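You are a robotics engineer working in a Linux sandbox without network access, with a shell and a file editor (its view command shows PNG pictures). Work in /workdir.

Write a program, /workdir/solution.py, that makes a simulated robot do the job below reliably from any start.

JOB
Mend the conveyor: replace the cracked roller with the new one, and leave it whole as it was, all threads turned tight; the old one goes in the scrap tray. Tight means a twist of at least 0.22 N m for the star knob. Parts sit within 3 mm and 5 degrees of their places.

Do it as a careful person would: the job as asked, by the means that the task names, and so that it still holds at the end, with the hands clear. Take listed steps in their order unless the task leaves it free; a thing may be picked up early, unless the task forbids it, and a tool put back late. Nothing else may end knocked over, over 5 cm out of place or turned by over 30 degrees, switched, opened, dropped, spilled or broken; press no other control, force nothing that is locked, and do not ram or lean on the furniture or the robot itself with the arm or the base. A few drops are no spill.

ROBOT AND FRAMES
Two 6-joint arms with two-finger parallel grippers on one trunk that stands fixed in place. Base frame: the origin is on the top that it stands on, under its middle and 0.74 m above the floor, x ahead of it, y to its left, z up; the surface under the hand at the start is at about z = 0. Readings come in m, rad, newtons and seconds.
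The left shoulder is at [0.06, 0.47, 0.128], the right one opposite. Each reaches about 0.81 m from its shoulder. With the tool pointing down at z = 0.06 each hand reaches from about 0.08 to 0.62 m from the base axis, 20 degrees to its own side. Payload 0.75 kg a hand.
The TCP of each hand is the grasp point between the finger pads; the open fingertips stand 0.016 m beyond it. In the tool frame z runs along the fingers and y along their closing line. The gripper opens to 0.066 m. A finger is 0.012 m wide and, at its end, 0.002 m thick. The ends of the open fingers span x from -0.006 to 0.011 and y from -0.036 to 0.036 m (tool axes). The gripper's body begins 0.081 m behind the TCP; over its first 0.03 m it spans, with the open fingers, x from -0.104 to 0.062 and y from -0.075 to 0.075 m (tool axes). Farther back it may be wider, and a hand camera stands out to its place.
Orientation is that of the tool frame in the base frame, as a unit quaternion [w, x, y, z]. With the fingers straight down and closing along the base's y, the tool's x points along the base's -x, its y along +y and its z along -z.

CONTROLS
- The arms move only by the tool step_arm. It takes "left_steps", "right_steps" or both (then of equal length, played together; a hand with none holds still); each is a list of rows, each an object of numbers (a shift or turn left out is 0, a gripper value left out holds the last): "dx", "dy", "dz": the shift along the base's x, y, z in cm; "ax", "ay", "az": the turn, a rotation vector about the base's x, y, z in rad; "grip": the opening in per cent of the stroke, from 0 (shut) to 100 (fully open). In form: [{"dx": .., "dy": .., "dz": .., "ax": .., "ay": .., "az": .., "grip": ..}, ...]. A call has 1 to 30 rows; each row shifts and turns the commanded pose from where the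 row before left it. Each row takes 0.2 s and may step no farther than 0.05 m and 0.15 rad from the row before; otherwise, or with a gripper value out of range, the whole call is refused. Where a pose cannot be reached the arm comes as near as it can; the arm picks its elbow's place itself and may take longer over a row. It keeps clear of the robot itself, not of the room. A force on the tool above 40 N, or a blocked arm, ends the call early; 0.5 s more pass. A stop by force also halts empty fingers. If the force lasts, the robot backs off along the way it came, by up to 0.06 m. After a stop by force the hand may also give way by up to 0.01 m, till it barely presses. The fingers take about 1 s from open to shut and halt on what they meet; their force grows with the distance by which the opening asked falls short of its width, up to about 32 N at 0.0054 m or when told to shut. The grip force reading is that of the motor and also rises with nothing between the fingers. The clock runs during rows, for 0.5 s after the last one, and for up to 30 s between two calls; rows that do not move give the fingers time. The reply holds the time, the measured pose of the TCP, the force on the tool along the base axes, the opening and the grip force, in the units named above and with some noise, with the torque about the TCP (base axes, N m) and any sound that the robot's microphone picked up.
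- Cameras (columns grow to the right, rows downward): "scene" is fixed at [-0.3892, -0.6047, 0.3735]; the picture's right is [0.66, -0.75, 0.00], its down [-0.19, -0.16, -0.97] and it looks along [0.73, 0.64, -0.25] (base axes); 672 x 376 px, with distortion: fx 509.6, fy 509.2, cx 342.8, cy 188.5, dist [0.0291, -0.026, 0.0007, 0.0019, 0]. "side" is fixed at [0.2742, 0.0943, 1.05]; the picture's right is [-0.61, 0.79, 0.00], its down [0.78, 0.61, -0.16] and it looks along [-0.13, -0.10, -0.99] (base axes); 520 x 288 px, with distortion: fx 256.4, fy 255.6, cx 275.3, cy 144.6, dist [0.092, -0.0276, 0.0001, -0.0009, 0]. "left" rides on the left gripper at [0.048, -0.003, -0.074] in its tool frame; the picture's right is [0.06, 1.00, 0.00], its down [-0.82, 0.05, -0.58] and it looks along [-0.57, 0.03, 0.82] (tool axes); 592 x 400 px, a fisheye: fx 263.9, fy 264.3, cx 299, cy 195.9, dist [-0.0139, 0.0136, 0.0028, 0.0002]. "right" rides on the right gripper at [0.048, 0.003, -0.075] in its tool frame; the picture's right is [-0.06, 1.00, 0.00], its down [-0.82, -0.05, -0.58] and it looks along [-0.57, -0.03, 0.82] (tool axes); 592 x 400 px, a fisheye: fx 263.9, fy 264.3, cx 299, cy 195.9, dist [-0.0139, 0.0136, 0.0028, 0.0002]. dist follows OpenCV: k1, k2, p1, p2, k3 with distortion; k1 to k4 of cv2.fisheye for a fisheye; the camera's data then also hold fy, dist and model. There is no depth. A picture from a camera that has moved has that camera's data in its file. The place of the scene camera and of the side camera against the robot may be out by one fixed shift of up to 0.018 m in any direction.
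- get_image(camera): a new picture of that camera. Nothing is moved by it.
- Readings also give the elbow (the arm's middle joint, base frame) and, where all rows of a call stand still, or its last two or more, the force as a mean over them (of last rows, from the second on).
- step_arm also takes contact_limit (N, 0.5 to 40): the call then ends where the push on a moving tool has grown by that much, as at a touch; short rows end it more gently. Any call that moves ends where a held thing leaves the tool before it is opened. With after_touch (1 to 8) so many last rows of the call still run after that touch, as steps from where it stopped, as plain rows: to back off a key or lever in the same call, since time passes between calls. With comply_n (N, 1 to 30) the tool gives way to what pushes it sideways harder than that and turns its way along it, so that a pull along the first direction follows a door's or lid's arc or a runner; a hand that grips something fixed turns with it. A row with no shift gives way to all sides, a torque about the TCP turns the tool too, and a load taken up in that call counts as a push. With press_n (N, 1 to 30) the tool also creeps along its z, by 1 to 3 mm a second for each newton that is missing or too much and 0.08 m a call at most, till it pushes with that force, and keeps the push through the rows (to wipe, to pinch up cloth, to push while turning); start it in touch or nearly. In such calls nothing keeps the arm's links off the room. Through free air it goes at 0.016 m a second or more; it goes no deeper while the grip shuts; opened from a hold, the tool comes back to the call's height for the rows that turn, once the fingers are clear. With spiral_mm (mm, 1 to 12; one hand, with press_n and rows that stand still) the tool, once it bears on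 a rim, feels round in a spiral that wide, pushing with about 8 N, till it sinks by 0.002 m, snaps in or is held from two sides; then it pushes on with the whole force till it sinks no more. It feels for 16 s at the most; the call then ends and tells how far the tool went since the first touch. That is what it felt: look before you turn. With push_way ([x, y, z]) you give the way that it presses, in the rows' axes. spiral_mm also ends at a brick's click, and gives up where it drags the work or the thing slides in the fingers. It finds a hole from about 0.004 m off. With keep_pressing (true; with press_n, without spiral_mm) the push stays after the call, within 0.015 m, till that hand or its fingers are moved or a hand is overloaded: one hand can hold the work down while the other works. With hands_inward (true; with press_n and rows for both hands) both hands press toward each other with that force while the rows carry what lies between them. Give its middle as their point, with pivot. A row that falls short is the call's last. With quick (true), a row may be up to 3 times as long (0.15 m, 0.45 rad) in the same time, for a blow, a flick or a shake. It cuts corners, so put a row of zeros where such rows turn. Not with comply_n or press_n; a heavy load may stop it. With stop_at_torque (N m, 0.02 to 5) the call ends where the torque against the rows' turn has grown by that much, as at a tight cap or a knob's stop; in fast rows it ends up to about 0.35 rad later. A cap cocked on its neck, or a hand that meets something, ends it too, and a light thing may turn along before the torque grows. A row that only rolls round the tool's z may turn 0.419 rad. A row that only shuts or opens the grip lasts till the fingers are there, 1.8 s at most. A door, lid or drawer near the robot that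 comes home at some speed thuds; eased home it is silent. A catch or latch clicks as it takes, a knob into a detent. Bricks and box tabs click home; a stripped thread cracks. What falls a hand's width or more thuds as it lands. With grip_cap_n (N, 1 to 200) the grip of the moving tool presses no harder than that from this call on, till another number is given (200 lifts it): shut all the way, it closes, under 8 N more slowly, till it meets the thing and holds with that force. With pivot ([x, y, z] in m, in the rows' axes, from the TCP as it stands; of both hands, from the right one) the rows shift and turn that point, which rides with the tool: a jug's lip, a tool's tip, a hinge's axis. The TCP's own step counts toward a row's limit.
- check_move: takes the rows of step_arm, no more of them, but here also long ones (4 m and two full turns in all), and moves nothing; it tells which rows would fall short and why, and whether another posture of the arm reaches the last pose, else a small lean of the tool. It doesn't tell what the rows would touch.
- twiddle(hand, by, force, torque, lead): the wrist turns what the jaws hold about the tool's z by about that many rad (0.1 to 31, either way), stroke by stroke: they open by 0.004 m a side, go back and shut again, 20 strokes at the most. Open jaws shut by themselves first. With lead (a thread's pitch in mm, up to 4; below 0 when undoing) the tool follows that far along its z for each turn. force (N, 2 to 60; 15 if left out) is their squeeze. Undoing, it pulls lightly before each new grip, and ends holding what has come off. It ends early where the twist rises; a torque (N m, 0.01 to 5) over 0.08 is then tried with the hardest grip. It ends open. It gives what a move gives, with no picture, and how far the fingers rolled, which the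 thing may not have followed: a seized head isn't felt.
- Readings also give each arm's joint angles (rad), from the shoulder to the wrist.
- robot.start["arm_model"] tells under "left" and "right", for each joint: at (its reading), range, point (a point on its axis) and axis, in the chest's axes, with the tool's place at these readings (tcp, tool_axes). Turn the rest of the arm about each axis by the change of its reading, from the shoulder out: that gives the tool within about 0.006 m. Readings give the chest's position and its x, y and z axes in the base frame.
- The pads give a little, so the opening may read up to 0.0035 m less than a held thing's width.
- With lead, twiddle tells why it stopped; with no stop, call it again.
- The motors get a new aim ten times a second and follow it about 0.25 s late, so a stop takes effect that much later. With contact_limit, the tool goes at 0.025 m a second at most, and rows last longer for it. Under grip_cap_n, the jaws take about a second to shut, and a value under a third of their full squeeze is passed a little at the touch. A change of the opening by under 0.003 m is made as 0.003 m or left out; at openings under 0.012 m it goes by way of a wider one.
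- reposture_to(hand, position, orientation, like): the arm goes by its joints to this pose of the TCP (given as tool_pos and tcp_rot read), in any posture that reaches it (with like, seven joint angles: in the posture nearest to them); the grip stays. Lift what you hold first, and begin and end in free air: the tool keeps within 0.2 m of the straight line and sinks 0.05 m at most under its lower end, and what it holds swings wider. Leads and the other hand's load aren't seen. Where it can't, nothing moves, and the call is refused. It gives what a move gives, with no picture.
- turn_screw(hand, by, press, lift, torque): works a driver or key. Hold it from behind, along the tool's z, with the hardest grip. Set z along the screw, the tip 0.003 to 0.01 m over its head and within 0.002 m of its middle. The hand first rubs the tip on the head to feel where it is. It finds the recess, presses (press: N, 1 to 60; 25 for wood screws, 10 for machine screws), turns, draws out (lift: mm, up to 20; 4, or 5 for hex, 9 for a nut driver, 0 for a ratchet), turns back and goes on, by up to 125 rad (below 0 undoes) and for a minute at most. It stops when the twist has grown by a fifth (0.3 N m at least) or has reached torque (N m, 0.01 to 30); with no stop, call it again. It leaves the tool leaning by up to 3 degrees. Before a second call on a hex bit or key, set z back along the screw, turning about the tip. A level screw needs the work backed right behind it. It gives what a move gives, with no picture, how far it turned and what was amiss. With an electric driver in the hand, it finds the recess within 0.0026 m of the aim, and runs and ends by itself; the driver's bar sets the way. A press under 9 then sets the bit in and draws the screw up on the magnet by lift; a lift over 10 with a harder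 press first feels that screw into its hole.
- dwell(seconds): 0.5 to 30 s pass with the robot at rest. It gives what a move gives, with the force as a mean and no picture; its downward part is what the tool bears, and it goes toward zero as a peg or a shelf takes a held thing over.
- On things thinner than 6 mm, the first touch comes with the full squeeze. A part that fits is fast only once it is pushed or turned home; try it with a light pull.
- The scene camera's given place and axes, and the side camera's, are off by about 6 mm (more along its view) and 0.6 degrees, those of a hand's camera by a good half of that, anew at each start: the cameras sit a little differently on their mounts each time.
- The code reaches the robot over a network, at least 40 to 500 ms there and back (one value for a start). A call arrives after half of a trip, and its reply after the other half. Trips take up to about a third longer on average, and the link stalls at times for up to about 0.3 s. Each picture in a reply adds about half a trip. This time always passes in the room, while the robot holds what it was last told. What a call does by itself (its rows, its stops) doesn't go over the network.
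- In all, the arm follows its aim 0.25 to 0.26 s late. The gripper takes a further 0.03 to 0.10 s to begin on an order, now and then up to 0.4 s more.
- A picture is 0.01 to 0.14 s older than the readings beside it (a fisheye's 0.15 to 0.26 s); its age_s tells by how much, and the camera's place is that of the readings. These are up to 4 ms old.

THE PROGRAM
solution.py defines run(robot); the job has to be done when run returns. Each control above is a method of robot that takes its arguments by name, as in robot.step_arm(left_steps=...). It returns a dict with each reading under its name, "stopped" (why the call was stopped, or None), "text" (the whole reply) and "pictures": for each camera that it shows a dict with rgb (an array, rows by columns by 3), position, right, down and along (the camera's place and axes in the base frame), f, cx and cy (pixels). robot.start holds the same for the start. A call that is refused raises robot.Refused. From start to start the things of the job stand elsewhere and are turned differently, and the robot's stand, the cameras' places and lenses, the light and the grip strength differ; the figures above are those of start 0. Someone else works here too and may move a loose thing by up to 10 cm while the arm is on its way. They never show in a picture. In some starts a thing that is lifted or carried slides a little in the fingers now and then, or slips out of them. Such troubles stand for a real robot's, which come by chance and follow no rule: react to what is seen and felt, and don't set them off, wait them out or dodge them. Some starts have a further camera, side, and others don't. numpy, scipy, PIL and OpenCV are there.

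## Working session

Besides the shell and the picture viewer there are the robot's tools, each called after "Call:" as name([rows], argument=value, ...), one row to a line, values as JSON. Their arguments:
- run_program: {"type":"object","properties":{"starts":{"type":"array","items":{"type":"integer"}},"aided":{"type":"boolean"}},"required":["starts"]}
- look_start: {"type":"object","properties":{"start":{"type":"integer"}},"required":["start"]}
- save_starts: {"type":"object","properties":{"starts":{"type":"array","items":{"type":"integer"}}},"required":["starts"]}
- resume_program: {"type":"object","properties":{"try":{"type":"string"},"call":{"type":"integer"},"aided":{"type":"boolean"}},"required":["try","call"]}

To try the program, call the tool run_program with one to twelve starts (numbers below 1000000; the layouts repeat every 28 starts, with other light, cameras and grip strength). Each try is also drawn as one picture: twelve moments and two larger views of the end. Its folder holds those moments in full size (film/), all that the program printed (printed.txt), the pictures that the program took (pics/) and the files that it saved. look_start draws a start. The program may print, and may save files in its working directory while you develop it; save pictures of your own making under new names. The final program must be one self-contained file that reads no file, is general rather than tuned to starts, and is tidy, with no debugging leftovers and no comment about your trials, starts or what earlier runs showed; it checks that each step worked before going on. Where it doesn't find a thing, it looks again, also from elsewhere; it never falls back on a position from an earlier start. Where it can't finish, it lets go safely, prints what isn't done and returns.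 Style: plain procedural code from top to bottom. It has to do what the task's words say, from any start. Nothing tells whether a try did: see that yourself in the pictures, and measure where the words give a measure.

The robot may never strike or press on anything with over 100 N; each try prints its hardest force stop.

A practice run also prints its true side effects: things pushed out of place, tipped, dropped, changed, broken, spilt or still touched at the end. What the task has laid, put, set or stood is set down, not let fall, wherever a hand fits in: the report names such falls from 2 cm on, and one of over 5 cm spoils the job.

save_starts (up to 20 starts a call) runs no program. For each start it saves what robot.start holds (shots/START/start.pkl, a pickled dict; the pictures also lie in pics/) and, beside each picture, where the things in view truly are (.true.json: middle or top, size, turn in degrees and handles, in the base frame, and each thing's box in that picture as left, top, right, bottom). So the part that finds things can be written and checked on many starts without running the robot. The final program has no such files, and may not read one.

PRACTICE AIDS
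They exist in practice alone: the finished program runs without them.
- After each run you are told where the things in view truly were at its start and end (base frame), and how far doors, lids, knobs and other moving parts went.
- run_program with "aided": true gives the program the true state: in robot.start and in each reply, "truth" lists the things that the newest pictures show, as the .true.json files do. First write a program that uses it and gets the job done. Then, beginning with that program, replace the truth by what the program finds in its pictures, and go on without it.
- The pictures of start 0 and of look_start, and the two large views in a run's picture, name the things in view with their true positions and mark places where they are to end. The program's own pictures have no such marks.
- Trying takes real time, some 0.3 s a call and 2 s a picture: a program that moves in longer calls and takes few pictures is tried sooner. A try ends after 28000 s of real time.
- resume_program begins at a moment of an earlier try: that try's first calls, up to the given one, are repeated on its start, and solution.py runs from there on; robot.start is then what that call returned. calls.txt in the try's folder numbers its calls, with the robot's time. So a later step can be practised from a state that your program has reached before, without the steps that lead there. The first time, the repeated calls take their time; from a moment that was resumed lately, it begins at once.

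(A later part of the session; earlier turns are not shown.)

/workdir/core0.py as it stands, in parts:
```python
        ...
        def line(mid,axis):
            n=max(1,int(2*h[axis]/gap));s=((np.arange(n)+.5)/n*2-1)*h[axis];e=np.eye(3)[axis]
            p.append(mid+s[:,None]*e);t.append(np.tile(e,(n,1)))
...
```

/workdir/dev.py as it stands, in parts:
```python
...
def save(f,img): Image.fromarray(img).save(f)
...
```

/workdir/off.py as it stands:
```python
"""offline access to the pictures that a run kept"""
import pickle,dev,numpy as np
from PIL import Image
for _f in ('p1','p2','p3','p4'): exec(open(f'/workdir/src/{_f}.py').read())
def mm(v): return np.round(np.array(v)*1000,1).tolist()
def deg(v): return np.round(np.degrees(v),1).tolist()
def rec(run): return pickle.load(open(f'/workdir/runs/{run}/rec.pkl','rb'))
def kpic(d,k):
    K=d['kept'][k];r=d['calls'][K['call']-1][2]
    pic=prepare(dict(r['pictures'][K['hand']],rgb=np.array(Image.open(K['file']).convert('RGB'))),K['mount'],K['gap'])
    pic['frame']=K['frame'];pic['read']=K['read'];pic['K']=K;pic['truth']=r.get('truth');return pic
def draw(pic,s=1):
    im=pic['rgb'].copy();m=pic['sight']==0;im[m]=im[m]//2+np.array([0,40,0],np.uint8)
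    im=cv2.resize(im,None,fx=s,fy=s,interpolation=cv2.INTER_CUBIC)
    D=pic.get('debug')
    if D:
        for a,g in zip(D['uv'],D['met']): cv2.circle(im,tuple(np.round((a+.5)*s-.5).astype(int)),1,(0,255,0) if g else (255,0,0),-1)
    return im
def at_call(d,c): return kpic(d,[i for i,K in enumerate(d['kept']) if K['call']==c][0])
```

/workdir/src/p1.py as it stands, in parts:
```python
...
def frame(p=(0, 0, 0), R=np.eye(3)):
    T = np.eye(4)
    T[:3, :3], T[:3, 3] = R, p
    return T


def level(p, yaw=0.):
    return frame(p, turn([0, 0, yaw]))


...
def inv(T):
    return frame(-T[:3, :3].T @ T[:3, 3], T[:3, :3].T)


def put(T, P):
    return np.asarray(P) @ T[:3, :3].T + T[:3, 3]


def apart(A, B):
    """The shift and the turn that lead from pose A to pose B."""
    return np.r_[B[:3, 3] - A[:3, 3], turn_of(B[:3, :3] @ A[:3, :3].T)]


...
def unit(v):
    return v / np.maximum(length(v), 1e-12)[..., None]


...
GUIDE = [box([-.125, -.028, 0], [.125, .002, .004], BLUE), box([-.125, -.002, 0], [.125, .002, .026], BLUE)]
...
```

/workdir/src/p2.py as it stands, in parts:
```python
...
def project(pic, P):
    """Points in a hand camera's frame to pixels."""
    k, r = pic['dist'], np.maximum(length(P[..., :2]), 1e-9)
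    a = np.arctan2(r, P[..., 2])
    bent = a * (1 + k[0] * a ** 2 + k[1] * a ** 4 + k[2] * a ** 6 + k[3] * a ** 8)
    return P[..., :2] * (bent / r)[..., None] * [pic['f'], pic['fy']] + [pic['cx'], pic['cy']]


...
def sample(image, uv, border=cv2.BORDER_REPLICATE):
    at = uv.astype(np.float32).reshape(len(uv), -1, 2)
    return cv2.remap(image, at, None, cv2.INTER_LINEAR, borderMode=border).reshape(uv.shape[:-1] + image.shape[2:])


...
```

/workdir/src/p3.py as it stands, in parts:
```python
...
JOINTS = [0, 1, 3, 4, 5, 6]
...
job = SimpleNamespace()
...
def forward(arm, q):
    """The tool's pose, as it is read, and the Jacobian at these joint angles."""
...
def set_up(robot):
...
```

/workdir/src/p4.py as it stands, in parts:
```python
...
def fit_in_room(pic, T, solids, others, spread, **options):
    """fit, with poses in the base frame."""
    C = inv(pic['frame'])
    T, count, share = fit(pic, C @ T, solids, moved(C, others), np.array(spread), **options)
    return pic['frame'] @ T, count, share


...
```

```bash
cd /workdir && cut -c1-170 runs/018_start0/o.txt; sed -n 5,22p runs/018_start13/o.txt | cut -c1-170;  sed -n 5,22p runs/018_start9/o.txt | cut -c1-170
```

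```text
0 0.0 mount left [51.3, -3.7, -83.2] 0.9827586206896551
0 0.0 mount right [43.4, 2.4, -67.4] 0.9827586206896551
1 0.9 sync 0.9 [ 0.1  3.5 -0.2  0.1 -0.5 -0. ] ['chest position: [-0.0001, 0.0001, 0.1281]', 'chest axes: [[1.0, 0.0, 0.0], [0.0, 1.0, 0.0], [0.0, 0.0, 1.0]]']
2 1.6 sync 0.7 [-0.5  4.9 -0.  -0.2  1.5 -0. ] ['chest position: [-0.0001, 0.0001, 0.1281]', 'chest axes: [[1.0, 0.0, 0.0], [0.0, 1.0, 0.0], [0.0, 0.0, 1.0]]']
4 6.0 above aim-q [  4 -23  10  -2  -8   4] sag [  1 -15   9   0  -2   1] play [ 2 13  8  4  4  2] [352.5, -16.7, 205.9] 1.0 [-4.8 -6.9 -3.3]
9 11.4   settle [0.7, 0.9, 3.6] [0.5, -0.2, -0.0] 4
9 11.4 settled aim-q [  0  -5 -20   0   5   1] sag [  1 -24 -10   2   1   1] play [ 2 18  6  3  4  2] [349.3, -20.9, 166.4] 1.0 [-4.3 -8.2 -3.3]
10 12.4 relaxed aim-q [  1 -23 -16   1   5   1] sag [  1 -24 -10   2   1   1] play [ 2 18  6  3  4  2] [349.3, -21.0, 165.0] 1.0 [5.5 6.3 2.2]
11 14.0 rolled aim-q [  1 -23 -11   3   1   4] sag [  1 -24 -10   2   1   1] play [ 2 18  6  3  4  2] [349.6, -21.6, 166.5] 2.8 [-0.4 -0.6 -1.5]
12 16.1 rolled aim-q [  1 -23  -2   1  -1  -7] sag [  1 -24 -10   2   1   1] play [ 2 18  6  3  4  2] [349.5, -20.2, 168.8] 0.01 [1.6 3.4 1. ]
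13 18.0 rolled aim-q [  1 -23  -2   2  -1  -4] sag [  1 -24 -10   2   1   1] play [ 2 18  6  3  4  2] [349.7, -20.6, 168.8] -2.8 [ 1.6  0.9 -0.3]
14 20.0 rolled aim-q [  1 -25  15  -2 -18   9] sag [  1 -24 -10   2   1   1] play [ 2 18  6  3  4  2] [348.7, -20.6, 173.3] -0.01 [-2.8 -3.9 -1.8]
15 21.9 rolled aim-q [  1 -23 -15  -1  11   7] sag [  1 -24 -10   2   1   1] play [ 2 18  6  3  4  2] [349.6, -19.9, 165.3] 2.79 [4.5 7.5 2.8]
16 25.3 rolled aim-q [  0 -22 -20   6  15  -7] sag [  1 -24 -10   2   1   1] play [ 2 18  6  3  4  2] [350.4, -20.4, 164.3] -2.79 [5.  8.  1.8]
17 28.9 rolled aim-q [  1 -22 -31   3  20   4] sag [  1 -24 -10   2   1   1] play [ 2 18  6  3  4  2] [349.9, -20.8, 161.2] 2.8 [ 1.8  2.6 -1. ]
18 30.9 rolled aim-q [  1 -25  17  -2 -22  -5] sag [  1 -24 -10   2   1   1] play [ 2 18  6  3  4  2] [348.6, -21.1, 173.6] 0.01 [-3.1 -4.1 -2.1]
19 34.7 swung aim-q [  1 -36   1  -4  -9   2] sag [  1 -24 -10   2   1   1] play [ 2 18  6  3  4  2] [348.3, -20.3, 162.9] -0.0 [ 2.6  3.8 -0.2]
20 38.4 swung aim-q [ -2 -36  14  -4 -21   2] sag [  1 -24 -10   2   1   1] play [ 2 18  6  3  4  2] [347.1, -19.8, 167.1] -0.0 [3.8 6.7 1.6]
22 44.8 dwelt aim-q [ -1 -34  13  -4 -20   2] sag [  1 -24 -10   2   1   1] play [ 2 18  6  3  4  2] [347.4, -20.2, 167.4] -0.0 [2.4 3.6 1.5]
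23 45.5 sync 0.7 [ 0.  -0.6  1.4  0.  -3.1 -0. ] ['chest position: [-0.0001, 0.0001, 0.1281]', 'chest axes: [[1.0, 0.0, 0.0], [0.0, 1.0, 0.0], [0.0, 0.0, 1.0]]']
23 45.5 synced aim-q [  1 -23 -11   2   4   1] sag [  1 -24 -10   2   1   1] play [ 2 18  6  3  4  2] [347.6, -19.9, 167.3] -0.0 [4.4 5.  2.1]
25 49.9 above aim-q [  2 -31  -3   1   1   8] sag [  0 -17  -8   0   3   4] play [ 2 18  6  2  4  2] [158.4, -20.0, 223.2] 1.35 [1.4 7.9 3. ]
29 54.8   settle [-0.0, 0.4, -0.4] [0.1, 0.1, -0.0] 4
29 54.8 settled aim-q [  0 -35  -6   1  -1   1] sag [  0 -21  -7   0   2   2] play [ 2 14  6  2  4  2] [160.0, -20.4, 170.4] 1.35 [ 0.2  2.5 -1.4]
30 55.7 relaxed aim-q [  0 -22 -11   0   6   2] sag [  0 -21  -7   0   2   2] play [ 2 14  6  2  4  2] [159.9, -20.3, 168.9] 1.35 [0.9 5.9 0.6]
31 57.1 rolled aim-q [  0 -21 -11   2  -1   4] sag [  0 -21  -7   0   2   2] play [ 2 14  6  2  4  2] [160.0, -21.9, 169.4] 2.8 [-0.2  0.8 -0.9]
32 59.0 rolled aim-q [  0 -20 -10   0  -1  -3] sag [  0 -21  -7   0   2   2] play [ 2 14  6  2  4  2] [159.5, -21.6, 169.7] 0.0 [-0.5  0.2 -1. ]
33 61.0 rolled aim-q [  0 -20  -9   0  -1  -6] sag [  0 -21  -7   0   2   2] play [ 2 14  6  2  4  2] [159.7, -21.6, 170.2] -2.79 [-0.3 -0.5 -2.1]
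34 63.0 rolled aim-q [  0 -20  -7   0  -7   5] sag [  0 -21  -7   0   2   2] play [ 2 14  6  2  4  2] [159.3, -22.2, 171.0] -0.0 [ 0.4  0.6 -1.5]
35 64.9 rolled aim-q [  1 -19  -7  -1   4   4] sag [  0 -21  -7   0   2   2] play [ 2 14  6  2  4  2] [160.3, -20.3, 171.3] 2.8 [0.8 4.6 1.9]
36 68.3 rolled aim-q [  1 -19  -8   1   6  -9] sag [  0 -21  -7   0   2   2] play [ 2 14  6  2  4  2] [160.7, -20.2, 170.9] -2.79 [0.3 4.4 1.1]
37 71.8 rolled aim-q [  1 -18  -7  -3   4   6] sag [  0 -21  -7   0   2   2] play [ 2 14  6  2  4  2] [159.6, -19.9, 171.7] 2.79 [0.6 5.1 0.6]
38 73.7 rolled aim-q [  1 -18  -5  -5 -10  -2] sag [  0 -21  -7   0   2   2] play [ 2 14  6  2  4  2] [158.5, -22.3, 172.4] 0.0 [ 0.2 -3.8 -2.3]
39 77.5 swung aim-q [  2 -23   3  -1 -11   3] sag [  0 -21  -7   0   2   2] play [ 2 14  6  2  4  2] [160.3, -20.7, 172.3] -0.0 [-0.1  1.4  0.9]
40 81.2 swung aim-q [  0 -27   7   0 -19   0] sag [  0 -21  -7   0   2   2] play [ 2 14  6  2  4  2] [159.4, -21.3, 171.8] 0.0 [-0.6  2.  -0.7]
42 87.6 dwelt aim-q [  0 -26   7   0 -18   0] sag [  0 -21  -7   0   2   2] play [ 2 14  6  2  4  2] [159.6, -21.0, 172.3] 0.0 [-0.3  1.3  0.7]
43 88.3 sync 0.7 [ 0.  -0.1 -0.2  0.  -0.1  0. ] ['chest position: [-0.0001, 0.0001, 0.1281]', 'chest axes: [[1.0, 0.0, 0.0], [0.0, 1.0, 0.0], [0.0, 0.0, 1.0]]']
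43 88.3 synced aim-q [  0 -21  -7   0   2   2] sag [  0 -21  -7   0   2   2] play [ 2 14  6  2  4  2] [159.6, -20.9, 172.4] 0.0 [1.  2.6 1.2]
45 93.9 above aim-q [  1 -20   8  -3 -13  -3] sag [ -1 -12  -4   0  -4  -2] play [ 2 15  6  2  4  2] [48.9, -198.9, 158.1] 1.61 [0.1 3.5 1.2]
50 99.5   settle [-0.0, 0.1, 0.0] [-0.1, 0.1, -0.3] 4
50 99.5 settled aim-q [ -1  -8 -12   3  -1  -6] sag [-3 -9 -5  0 -4 -4] play [ 3 12  6  2  4  3] [50.0, -200.1, 100.0] 1.6 [ 1.4 -1.1 -1.3]
51 100.5 relaxed aim-q [ -4 -10  -5   0  -4  -4] sag [-3 -9 -5  0 -4 -4] play [ 3 12  6  2  4  3] [49.9, -200.0, 100.0] 1.6 [-0.7  1.4  0.3]
52 101.7 rolled aim-q [ -2 -10  -4  -2  -4   9] sag [-3 -9 -5  0 -4 -4] play [ 3 12  6  2  4  3] [50.0, -199.9, 100.1] 2.79 [-1.1  0.2 -0.1]
53 103.6 rolled aim-q [ -1 -10  -4  -1  -4  -7] sag [-3 -9 -5  0 -4 -4] play [ 3 12  6  2  4  3] [50.1, -199.7, 100.2] 0.01 [ 0.1 -1.5 -1.6]
54 105.6 rolled aim-q [ -3 -10  -4   4   0 -20] sag [-3 -9 -5  0 -4 -4] play [ 3 12  6  2  4  3] [50.6, -199.2, 100.2] -2.78 [ 0.4  2.4 -0.2]
55 107.8 rolled aim-q [-5 -9 -5  2 -5 -3] sag [-3 -9 -5  0 -4 -4] play [ 3 12  6  2  4  3] [49.7, -200.0, 100.1] 0.0 [ 0.4 -0.5  0.3]
56 109.7 rolled aim-q [  1 -10  -5  -4   3   6] sag [-3 -9 -5  0 -4 -4] play [ 3 12  6  2  4  3] [50.5, -198.6, 100.1] 2.79 [-0.3  0.9  0.8]
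57 113.1 rolled aim-q [ -4 -10  -4   3   5 -13] sag [-3 -9 -5  0 -4 -4] play [ 3 12  6  2  4  3] [50.3, -198.2, 100.0] -2.79 [-0.4  0.  -0.5]
58 116.4 rolled aim-q [  2 -10  -5  -6   0   7] sag [-3 -9 -5  0 -4 -4] play [ 3 12  6  2  4  3] [50.2, -199.3, 100.1] 2.79 [0.7 0.8 0.3]
59 118.4 rolled aim-q [  1 -10  -4  -2 -13  -5] sag [-3 -9 -5  0 -4 -4] play [ 3 12  6  2  4  3] [50.8, -201.4, 100.2] 0.01 [-0.7 -3.3 -0.4]
60 122.2 swung aim-q [ -2 -13  -4   0  -9  -5] sag [-3 -9 -5  0 -4 -4] play [ 3 12  6  2  4  3] [50.3, -200.8, 99.3] 0.0 [0.2 1.6 0.4]
61 125.9 swung aim-q [ -2 -11  -1   0 -13  -5] sag [-3 -9 -5  0 -4 -4] play [ 3 12  6  2  4  3] [50.2, -200.4, 100.7] 0.0 [ 0.3 -1.5 -1.1]
63 132.3 dwelt aim-q [ -2 -13   1   0 -13  -5] sag [-3 -9 -5  0 -4 -4] play [ 3 12  6  2  4  3] [50.1, -199.9, 100.9] 0.0 [ 0.6 -0.6 -0.8]
64 133.0 sync 0.7 [-0.1  0.3 -0.4  1.9  0.6 -3. ] ['chest position: [-0.0001, 0.0001, 0.1281]', 'chest axes: [[1.0, 0.0, 0.0], [0.0, 1.0, 0.0], [0.0, 0.0, 1.0]]']
64 133.0 synced aim-q [ -3 -10  -5  -1  -4  -1] sag [-3 -9 -5  0 -4 -4] play [ 3 12  6  2  4  3] [49.8, -199.8, 101.0] 0.0 [-0.2  1.9  0.3]
4 5.6 above aim-q [  5 -10  -8  -1  -5   2] sag [  1 -12   0   0  -1   0] play [ 2 13  8  4  4  2] [351.9, -19.2, 207.3] 1.0 [-2.  -2.  -0.6]
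9 10.8   settle [-0.2, 0.1, 4.3] [0.2, 0.0, -0.0] 4
9 10.8 settled aim-q [  1 -17 -17  -2  10   0] sag [  1 -18 -11   0   4   0] play [ 3 17  3  3  2  2] [350.2, -20.1, 165.7] 1.0 [ 0.8  3.  -0.2]
10 11.7 relaxed aim-q [  1 -17 -12   0   6   0] sag [  1 -18 -11   0   4   0] play [ 3 17  3  3  2  2] [350.2, -20.1, 165.8] 1.0 [3.4 4.5 2.2]
11 13.3 rolled aim-q [  1 -18 -12   0   4   7] sag [  1 -18 -11   0   4   0] play [ 3 17  3  3  2  2] [349.7, -20.5, 165.5] 2.79 [-1.  -2.  -1.1]
12 15.2 rolled aim-q [  1 -18 -12  -2   2  -5] sag [  1 -18 -11   0   4   0] play [ 3 17  3  3  2  2] [349.4, -20.4, 165.8] 0.01 [-1.2 -1.7 -1.6]
13 17.2 rolled aim-q [  1 -17 -14   3   8  -9] sag [  1 -18 -11   0   4   0] play [ 3 17  3  3  2  2] [350.4, -20.3, 165.3] -2.79 [0.5 1.3 0. ]
14 19.1 rolled aim-q [  1 -18   5   0 -14  10] sag [  1 -18 -11   0   4   0] play [ 3 17  3  3  2  2] [349.4, -21.1, 170.7] -0.01 [-2.8 -3.3 -0.9]
15 21.3 rolled aim-q [  1 -18 -26  -2  18   2] sag [  1 -18 -11   0   4   0] play [ 3 17  3  3  2  2] [350.0, -19.8, 161.5] 2.8 [3.8 6.7 2.2]
16 24.8 rolled aim-q [  0 -18 -14   7   9  -7] sag [  1 -18 -11   0   4   0] play [ 3 17  3  3  2  2] [350.9, -20.2, 164.7] -2.79 [0.7 2.7 0.3]
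17 28.2 rolled aim-q [  0 -20 -28   0  20   7] sag [  1 -18 -11   0   4   0] play [ 3 17  3  3  2  2] [350.2, -19.6, 160.0] 2.79 [4.8 8.9 2.8]
18 30.4 rolled aim-q [  2 -21  10  -4 -20  -3] sag [  1 -18 -11   0   4   0] play [ 3 17  3  3  2  2] [349.1, -21.3, 170.5] 0.0 [-2.1 -4.1 -0.4]
19 34.1 swung aim-q [  2 -35  18   0 -23  -2] sag [  1 -18 -11   0   4   0] play [ 3 17  3  3  2  2] [350.1, -20.8, 165.2] 0.0 [-0.1  0.7 -0.7]
20 37.9 swung aim-q [  2 -35  18  -2 -26   0] sag [  1 -18 -11   0   4   0] play [ 3 17  3  3  2  2] [349.5, -21.0, 165.1] 0.0 [-2.6 -4.6 -3.2]
22 44.2 dwelt aim-q [  2 -35  21  -2 -27   0] sag [  1 -18 -11   0   4   0] play [ 3 17  3  3  2  2] [349.7, -20.7, 166.2] 0.0 [-1.4 -2.1 -0.6]
23 44.9 sync 0.7 [ 0.   0.6 -1.2 -0.   0.5 -0. ] ['chest position: [-0.0001, -0.0001, 0.128]', 'chest axes: [[1.0, 0.0, 0.0], [0.0, 1.0, 0.0], [0.0, 0.0, 1.0]]']
23 44.9 synced aim-q [  1 -19  -9   0   3   0] sag [  1 -18 -11   0   4   0] play [ 3 17  3  3  2  2] [349.7, -20.6, 166.2] -0.0 [0.7 0.5 0.3]
25 49.4 above aim-q [  1 -24 -15   1   6   7] sag [  0 -11 -14   0   5   3] play [ 3 17  3  2  2  2] [158.0, -20.5, 221.5] 1.35 [1.9 6.7 1.9]
4 6.4 above aim-q [  0 -10  -7  -1  -4   2] sag [ -1 -11   0   0  -4   0] play [ 2 13  8  4  4  2] [348.8, -18.7, 208.0] 1.0 [-5.3 -7.3 -3.7]
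8 10.9   settle [-0.2, 0.1, 0.6] [0.0, 0.0, 0.1] 4
8 10.9 settled aim-q [ -1 -15  -2   1  -4   0] sag [ -1 -15  -8   0  -1   0] play [ 2 15  7  4  3  2] [350.2, -20.1, 169.4] 1.0 [2.2 3.5 1.8]
9 11.8 relaxed aim-q [ -1 -15  -6   0  -4   0] sag [ -1 -15  -8   0  -1   0] play [ 2 15  7  4  3  2] [350.1, -20.4, 170.3] 1.0 [-3.7 -5.5 -2.2]
10 13.4 rolled aim-q [ -1 -15  -9   0   3   7] sag [ -1 -15  -8   0  -1   0] play [ 2 15  7  4  3  2] [350.6, -19.5, 169.0] 2.79 [2.6 5.2 1.8]
11 15.5 rolled aim-q [  0 -19   3   2  -9  -7] sag [ -1 -15  -8   0  -1   0] play [ 2 15  7  4  3  2] [351.3, -20.4, 170.7] 0.01 [-3.1 -5.2 -1.8]
12 17.4 rolled aim-q [  0 -19 -10   2   7  -9] sag [ -1 -15  -8   0  -1   0] play [ 2 15  7  4  3  2] [351.9, -19.3, 166.6] -2.79 [2.9 5.4 2.4]
13 19.4 rolled aim-q [  0 -19  -8   3  -4   7] sag [ -1 -15  -8   0  -1   0] play [ 2 15  7  4  3  2] [351.0, -21.1, 167.5] -0.01 [-2.7 -4.1 -2.8]
14 21.6 rolled aim-q [  1 -19 -24  -5  16   4] sag [ -1 -15  -8   0  -1   0] play [ 2 15  7  4  3  2] [351.1, -19.3, 162.5] 2.8 [2.6 4.1 0.6]
15 24.9 rolled aim-q [ -1 -26 -17   3  11 -11] sag [ -1 -15  -8   0  -1   0] play [ 2 15  7  4  3  2] [351.6, -19.2, 161.1] -2.79 [ 1.   2.1 -0.5]
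16 28.5 rolled aim-q [  0 -25 -17  -3  12   4] sag [ -1 -15  -8   0  -1   0] play [ 2 15  7  4  3  2] [351.4, -18.9, 161.4] 2.8 [2.4 3.8 0.1]
17 30.4 rolled aim-q [  1 -24  16   0 -23  -5] sag [ -1 -15  -8   0  -1   0] play [ 2 15  7  4  3  2] [351.1, -20.9, 171.8] 0.01 [-3.2 -4.7 -2.1]
18 34.2 swung aim-q [ -1 -39  13   3 -19   0] sag [ -1 -15  -8   0  -1   0] play [ 2 15  7  4  3  2] [351.2, -20.0, 162.5] 0.0 [-1.8 -2.4 -2.7]
19 38.0 swung aim-q [  1 -33  17   2 -23   2] sag [ -1 -15  -8   0  -1   0] play [ 2 15  7  4  3  2] [351.6, -20.7, 166.9] -0.0 [3.3 5.6 2.7]
21 44.3 dwelt aim-q [  0 -32  13   2 -21   2] sag [ -1 -15  -8   0  -1   0] play [ 2 15  7  4  3  2] [351.3, -20.8, 166.7] -0.0 [2.9 3.2 2.1]
22 45.0 sync 0.7 [-0.2 -0.   0.3 -1.1 -3.6  0. ] ['chest position: [-0.0001, 0.0001, 0.128]', 'chest axes: [[1.0, 0.0, 0.0], [0.0, 1.0, 0.0], [0.0, 0.0, 1.0]]']
22 45.0 synced aim-q [ -1 -15  -9   1   2   0] sag [ -1 -15  -8   0  -1   0] play [ 2 15  7  4  3  2] [352.0, -20.4, 166.6] -0.0 [2.4 3.  2.5]
24 49.4 above aim-q [  0 -37   5   2  -6   6] sag [ -2 -19 -10  -1   5   3] play [ 3 15  7  3  3  2] [158.9, -18.8, 222.6] 1.35 [1.5 6.2 2.6]
```

```bash
cd /workdir && python3 - <<'E'
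exec(open('/workdir/off.py').read())
np.set_printoptions(suppress=True,linewidth=170)
def note(*a): pass
for run in ('017_start0','017_start18'):
    d=rec(run);m=d['start']['arm_model']['right']
    if run=='017_start0': print(m)
    set_up(SimpleNamespace(start=d['start']));arm=job.arms['right']
    a=unit(np.array(m['axis'][6]));print('tilt',mm(np.cross(a,arm.tool[:3,2])),'off',mm(np.cross(a,arm.tool[:3,3]-m['point'][6])))
    R=[]
    for n,kw,r,f in d['calls']:
        if isinstance(r,str) or 'time' not in r: continue
        q=np.array(r['right_joint angles'])[JOINTS];T=forward(arm,q)[0];w=r['right_tcp_rot']
        F=frame(r['right_tool_pos'],Rotation.from_quat(np.r_[w[1:],w[0]]).as_matrix());e=apart(T,F)
        R.append(np.r_[e,T[:3,:3].T@e[:3],T[:3,:3].T@e[3:]])
    R=np.array(R);print(mm(R.mean(0)),mm(R.std(0)),sep='\n')
E
```

```text
{'at': [0.87458, 0.10332, 0.0, 1.31266, 0.00052, 1.7394, 0.87074], 'range': [[-3.05433, 3.05433], [-1.81514, 1.22173], [0.0, 0.0], [0.03491, 3.10669], [-3.05433, 3.05433], [-1.8326, 2.19911], [-3.05433, 3.05433]], 'point': [[0.06, -0.47, -0.048], [0.06, -0.47, 0.0], [0.06, -0.47, 0.0], [0.1178, -0.4008, 0.2923], [0.2445, -0.2492, 0.3231], [0.3079, -0.1734, 0.3385], [0.3069, -0.1745, 0.2338]], 'axis': [[0.0, 0.0, 1.0], [-0.7673, 0.6413, 0.0], [0.0, 0.0, 0.0], [-0.7673, 0.6413, 0.0], [0.6336, 0.7581, 0.1541], [-0.7673, 0.6412, 0.0005], [-0.0092, -0.0103, -0.9999]], 'slides': [False, False, False, False, False, False, False], 'tcp': [0.3061, -0.1754, 0.1388], 'tool_axes': [[-1.0, -0.0031, 0.0085], [-0.0032, 0.9999, -0.0103], [-0.0084, -0.0103, -0.9999]]}
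tilt [-0.0, -0.8, 0.0] off [0.1, -0.1, 0.0]
[0.2, -0.0, -0.1, 0.1, 0.2, 0.0, -0.0, -0.1, 0.1, -0.1, 0.0, -0.0]
[0.3, 0.2, 0.3, 1.1, 1.1, 1.1, 0.2, 0.3, 0.3, 1.0, 1.2, 1.1]
tilt [-0.0, -0.8, 0.0] off [-0.0, -0.1, 0.0]
[-0.1, -0.1, -0.0, 0.1, 0.0, 0.0, 0.1, 0.1, 0.0, -0.1, 0.0, -0.0]
[0.3, 0.2, 0.3, 1.2, 1.0, 1.1, 0.3, 0.3, 0.3, 1.0, 1.2, 1.1]
```

```bash
cd /workdir && grep -h 'held.*knob\|pull' runs/017_start{7,18}/o.txt | cut -c1-120; grep -h 'tray' runs/017_start{7,18}/o.txt | cut -c1-120; grep -h 'turned' runs/017_start{7,18}/o.txt | cut -c1-120 | head -30; python3 - <<'E'
exec(open('/workdir/off.py').read())
ims=[]
d=rec('017_start0')
for c in(64,133,484,211,270,272): ims.append(draw(at_call(d,c)))
Image.fromarray(np.vstack([np.hstack(ims[i:i+3]) for i in(0,3)])).save('v/a.png')
E
```

```text
58 125.7 pull 3.6 [ 1.3 -3.  -2.5]
63 133.9 held near knob 51 0.98 [0.8, 1.1, -0.8] [-0.3, 1.6, 4.0]
106 230.7 pull 3.6 [ 0.8  0.  -2.7]
112 246.9 held far knob 51 0.93 [-0.4, -0.0, -3.5] [-0.7, -1.9, 24.2]
70 128.1 pull 16.1 [-0.8 -2.2 -1.1]
74 134.2 held near knob 40 0.93 [-0.4, 0.3, -0.5] [2.8, -1.9, -62.9]
154 268.4 pull 10.4 [-1.4 -1.4 -2.1]
160 282.9 held far knob 33 0.73 [3.4, -0.2, -2.6] [0.6, 3.3, -8.9]
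17 23.9 spot scrap tray 0.85 0.96 [273.2, 391.8, -5.6] 66.1
184 360.9 tray 0.73 [-7.6, 3.2, 6.1] [0.5, -0.2, 0.1]
17 19.9 spot scrap tray 0.82 0.76 [398.6, 235.0, -1.6] 118.9
239 395.2 tray 0.75 [-0.5, -0.9, -2.8] [-0.7, -0.4, 1.2]
32 58.8 turned -5.6 rise 0.9 [-0.6, -0.1, 45.6] gap 30.3 twist -0.05 [-1.3 -4.  -2.5]
38 71.3 turned -5.59 rise 1.8 [0.1, -0.3, 45.1] gap 30.9 twist -0.03 [-0.7  1.1  0.2]
42 81.8 turned -5.59 rise 2.7 [-0.1, -0.1, 48.6] gap 30.6 twist -0.02 [ 1.  -0.6 -9.8]
46 92.5 turned -5.59 rise 3.6 [-0.4, -0.5, 48.8] gap 30.9 twist -0.08 [-1.1  5.6  2.6]
49 102.3 turned -5.6 rise 4.5 [0.8, -0.3, 48.2] gap 30.6 twist -0.06 [-0.6  5.4  2.8]
53 113.9 turned -5.6 rise 5.3 [-0.9, 0.3, 51.7] gap 30.6 twist -0.04 [ 0.2  0.1 -6.9]
57 124.5 turned -5.61 rise 6.2 [0.7, 0.1, 50.6] gap 30.3 twist -0.02 [-0.2  2.9  1.5]
79 163.6 turned -5.59 rise 0.9 [0.7, 0.6, 45.1] gap 30.3 twist -0.03 [0.4 1.2 2.1]
83 173.6 turned -5.59 rise 1.8 [-1.4, 0.8, 47.8] gap 30.3 twist -0.04 [ 0.2  0.5 -7.1]
87 184.4 turned -5.59 rise 2.7 [0.9, 0.1, 46.8] gap 30.3 twist -0.04 [0.1 0.2 1. ]
91 194.7 turned -5.59 rise 3.6 [-1.2, 0.8, 47.3] gap 30.3 twist -0.05 [  0.6  -2.5 -14.1]
97 208.2 turned -5.6 rise 4.5 [0.2, 1.1, 48.1] gap 30.9 twist -0.01 [ 0.6 -2.7  0.1]
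102 219.7 turned -5.59 rise 5.3 [-0.4, 0.2, 49.4] gap 30.3 twist 0.03 [-2.   6.2  0.8]
105 229.5 turned -5.59 rise 6.2 [-0.5, -0.5, 49.3] gap 30.9 twist -0.01 [-2.2  3.7  0.3]
27 46.6 turned -5.6 rise 0.9 [0.2, 0.8, 45.0] gap 30.1 twist -0.05 [0.4 0.  6.7]
33 57.4 turned -3.97 rise 1.5 [-1.7, -1.4, 46.8] gap 31.0 twist -0.02 [-3.1 -7.9  8.5]
39 69.4 turned -5.61 rise 2.4 [0.1, 1.2, 46.0] gap 30.1 twist -0.05 [ 0.1  6.  -8.7]
45 80.9 turned -5.6 rise 3.3 [0.9, -1.0, 48.8] gap 30.1 twist -0.05 [ 3.   5.7 -3.9]
51 92.6 turned -5.6 rise 4.2 [-0.3, 0.7, 47.7] gap 30.7 twist -0.08 [-1.3 -5.4  1.1]
57 102.9 turned -3.89 rise 4.8 [-1.3, -1.3, 51.2] gap 31.0 twist -0.06 [-2.  -6.6  7.1]
63 115.2 turned -5.6 rise 5.7 [0.8, -0.8, 55.6] gap 30.1 twist -0.04 [ 0.9  2.7 -0.7]
69 126.9 turned -5.6 rise 6.6 [0.2, 1.5, 53.2] gap 30.4 twist 0.0 [0.7 3.5 0.2]
97 168.6 turned -5.59 rise 0.9 [0.6, 0.0, 45.1] gap 30.1 twist -0.02 [-0.9 -0.5  8. ]
103 179.0 turned -3.37 rise 1.4 [-2.1, 0.7, 48.7] gap 30.4 twist -0.06 [-1.5 -1.2  9.9]
109 189.8 turned -3.43 rise 2.0 [-0.0, 0.3, 46.0] gap 30.7 twist 0.02 [ 0.2 -0.5  9.7]
115 200.6 turned -3.46 rise 2.5 [-0.3, 0.7, 48.3] gap 31.0 twist -0.02 [0.3 0.5 0.9]
121 212.8 turned -5.6 rise 3.4 [-0.6, 0.6, 47.1] gap 30.7 twist -0.05 [-0.7  0.1 -3.5]
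127 224.9 turned -5.6 rise 4.3 [-0.1, -0.5, 50.7] gap 30.7 twist -0.06 [-0.6 -0.3 -7.1]
133 237.1 turned -5.6 rise 5.2 [-1.1, 1.4, 48.4] gap 30.4 twist -0.09 [-3.  -4.9 -0.3]
153 267.4 turned -5.6 rise 6.1 [-2.1, -0.6, 47.4] gap 31.0 twist -0.01 [1.  1.8 8.4]
```

View /workdir/v/a.png

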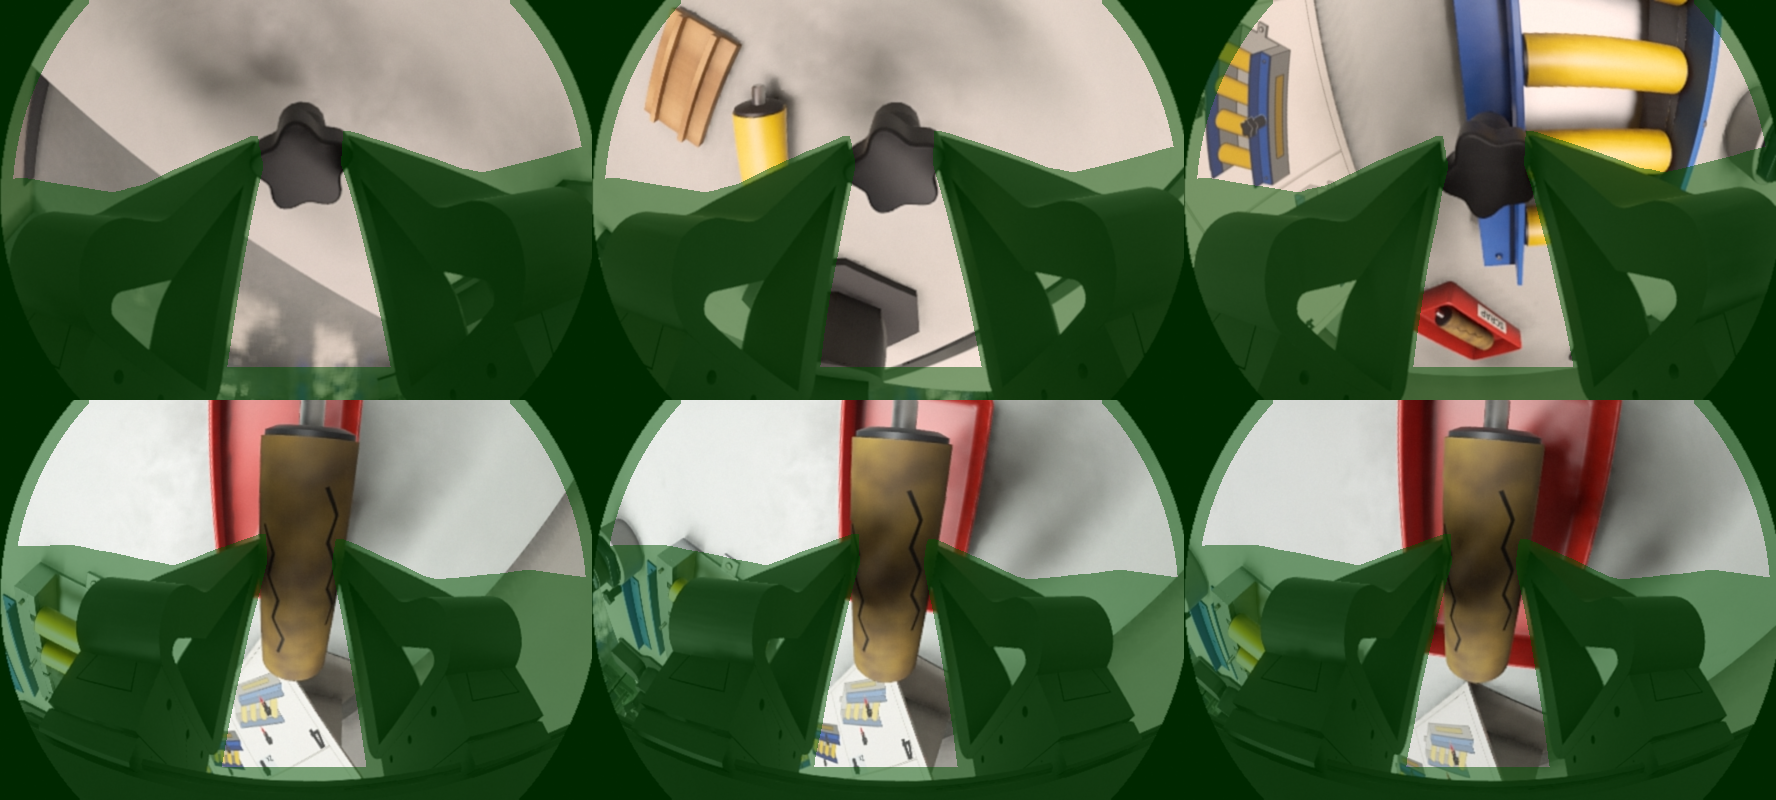

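```bash
cd /workdir && python3 - <<'E'
exec(open('/workdir/off.py').read())
def ortho(pic,T,z,half,s=4000):
    u=np.arange(-half[0],half[0],1/s);v=np.arange(-half[1],half[1],1/s)
    P=put(T,np.stack(np.broadcast_arrays(u[None],-v[:,None],z),-1))
    im=np.ascontiguousarray(sample(pic['rgb'],project(pic,put(inv(pic['frame']),P))))
    for a in np.arange(-.2,.2,.01):
        x=int((a+half[0])*s);y=int((a+half[1])*s)
        cv2.line(im,(x,0),(x,12 if abs(a)>1e-6 else 30),(0,255,0));cv2.line(im,(0,y),(12 if abs(a)>1e-6 else 30,y),(0,255,0))
    return im
d=rec('017_start0');C=level([.2357,-.024,0],np.radians(-.6))
ims=[]
for c in(17-4,133,285,288):
    cs=[K['call'] for K in d['kept']];c=min(cs,key=lambda x:abs(x-c))
    ims.append(ortho(at_call(d,c),C@level([0,-.24,0]),0.004,(.055,.055)))
p=at_call(d,323);T,c,s=fit_in_room(p,level([.013,-.202,.002],np.radians(89.4)),GUIDE,[],[.006,.006,.004,.02,.02,.1]);print(c,s)
ims2=[ortho(p,T,.004,(.0275,.0275),8000)]
p=at_call(d,320);T,c,s=fit_in_room(p,level([.013,-.202,.002],np.radians(89.4)),GUIDE,[],[.006,.006,.004,.02,.02,.1]);print(c,s)
ims2+=[ortho(p,T,.004,(.0275,.0275),8000)]
ims2+=[cv2.resize(at_call(d,285)['rgb'][:220,:220],(440,440)),cv2.resize(at_call(d,288)['rgb'][:220,:220],(440,440))]
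ims=[cv2.resize(i,(440,440)) for i in ims+ims2]
Image.fromarray(np.vstack([np.hstack(ims[:4]),np.hstack(ims[4:])])).save('v/a.png')
E
```

```text
123 1.0
334 1.0
```

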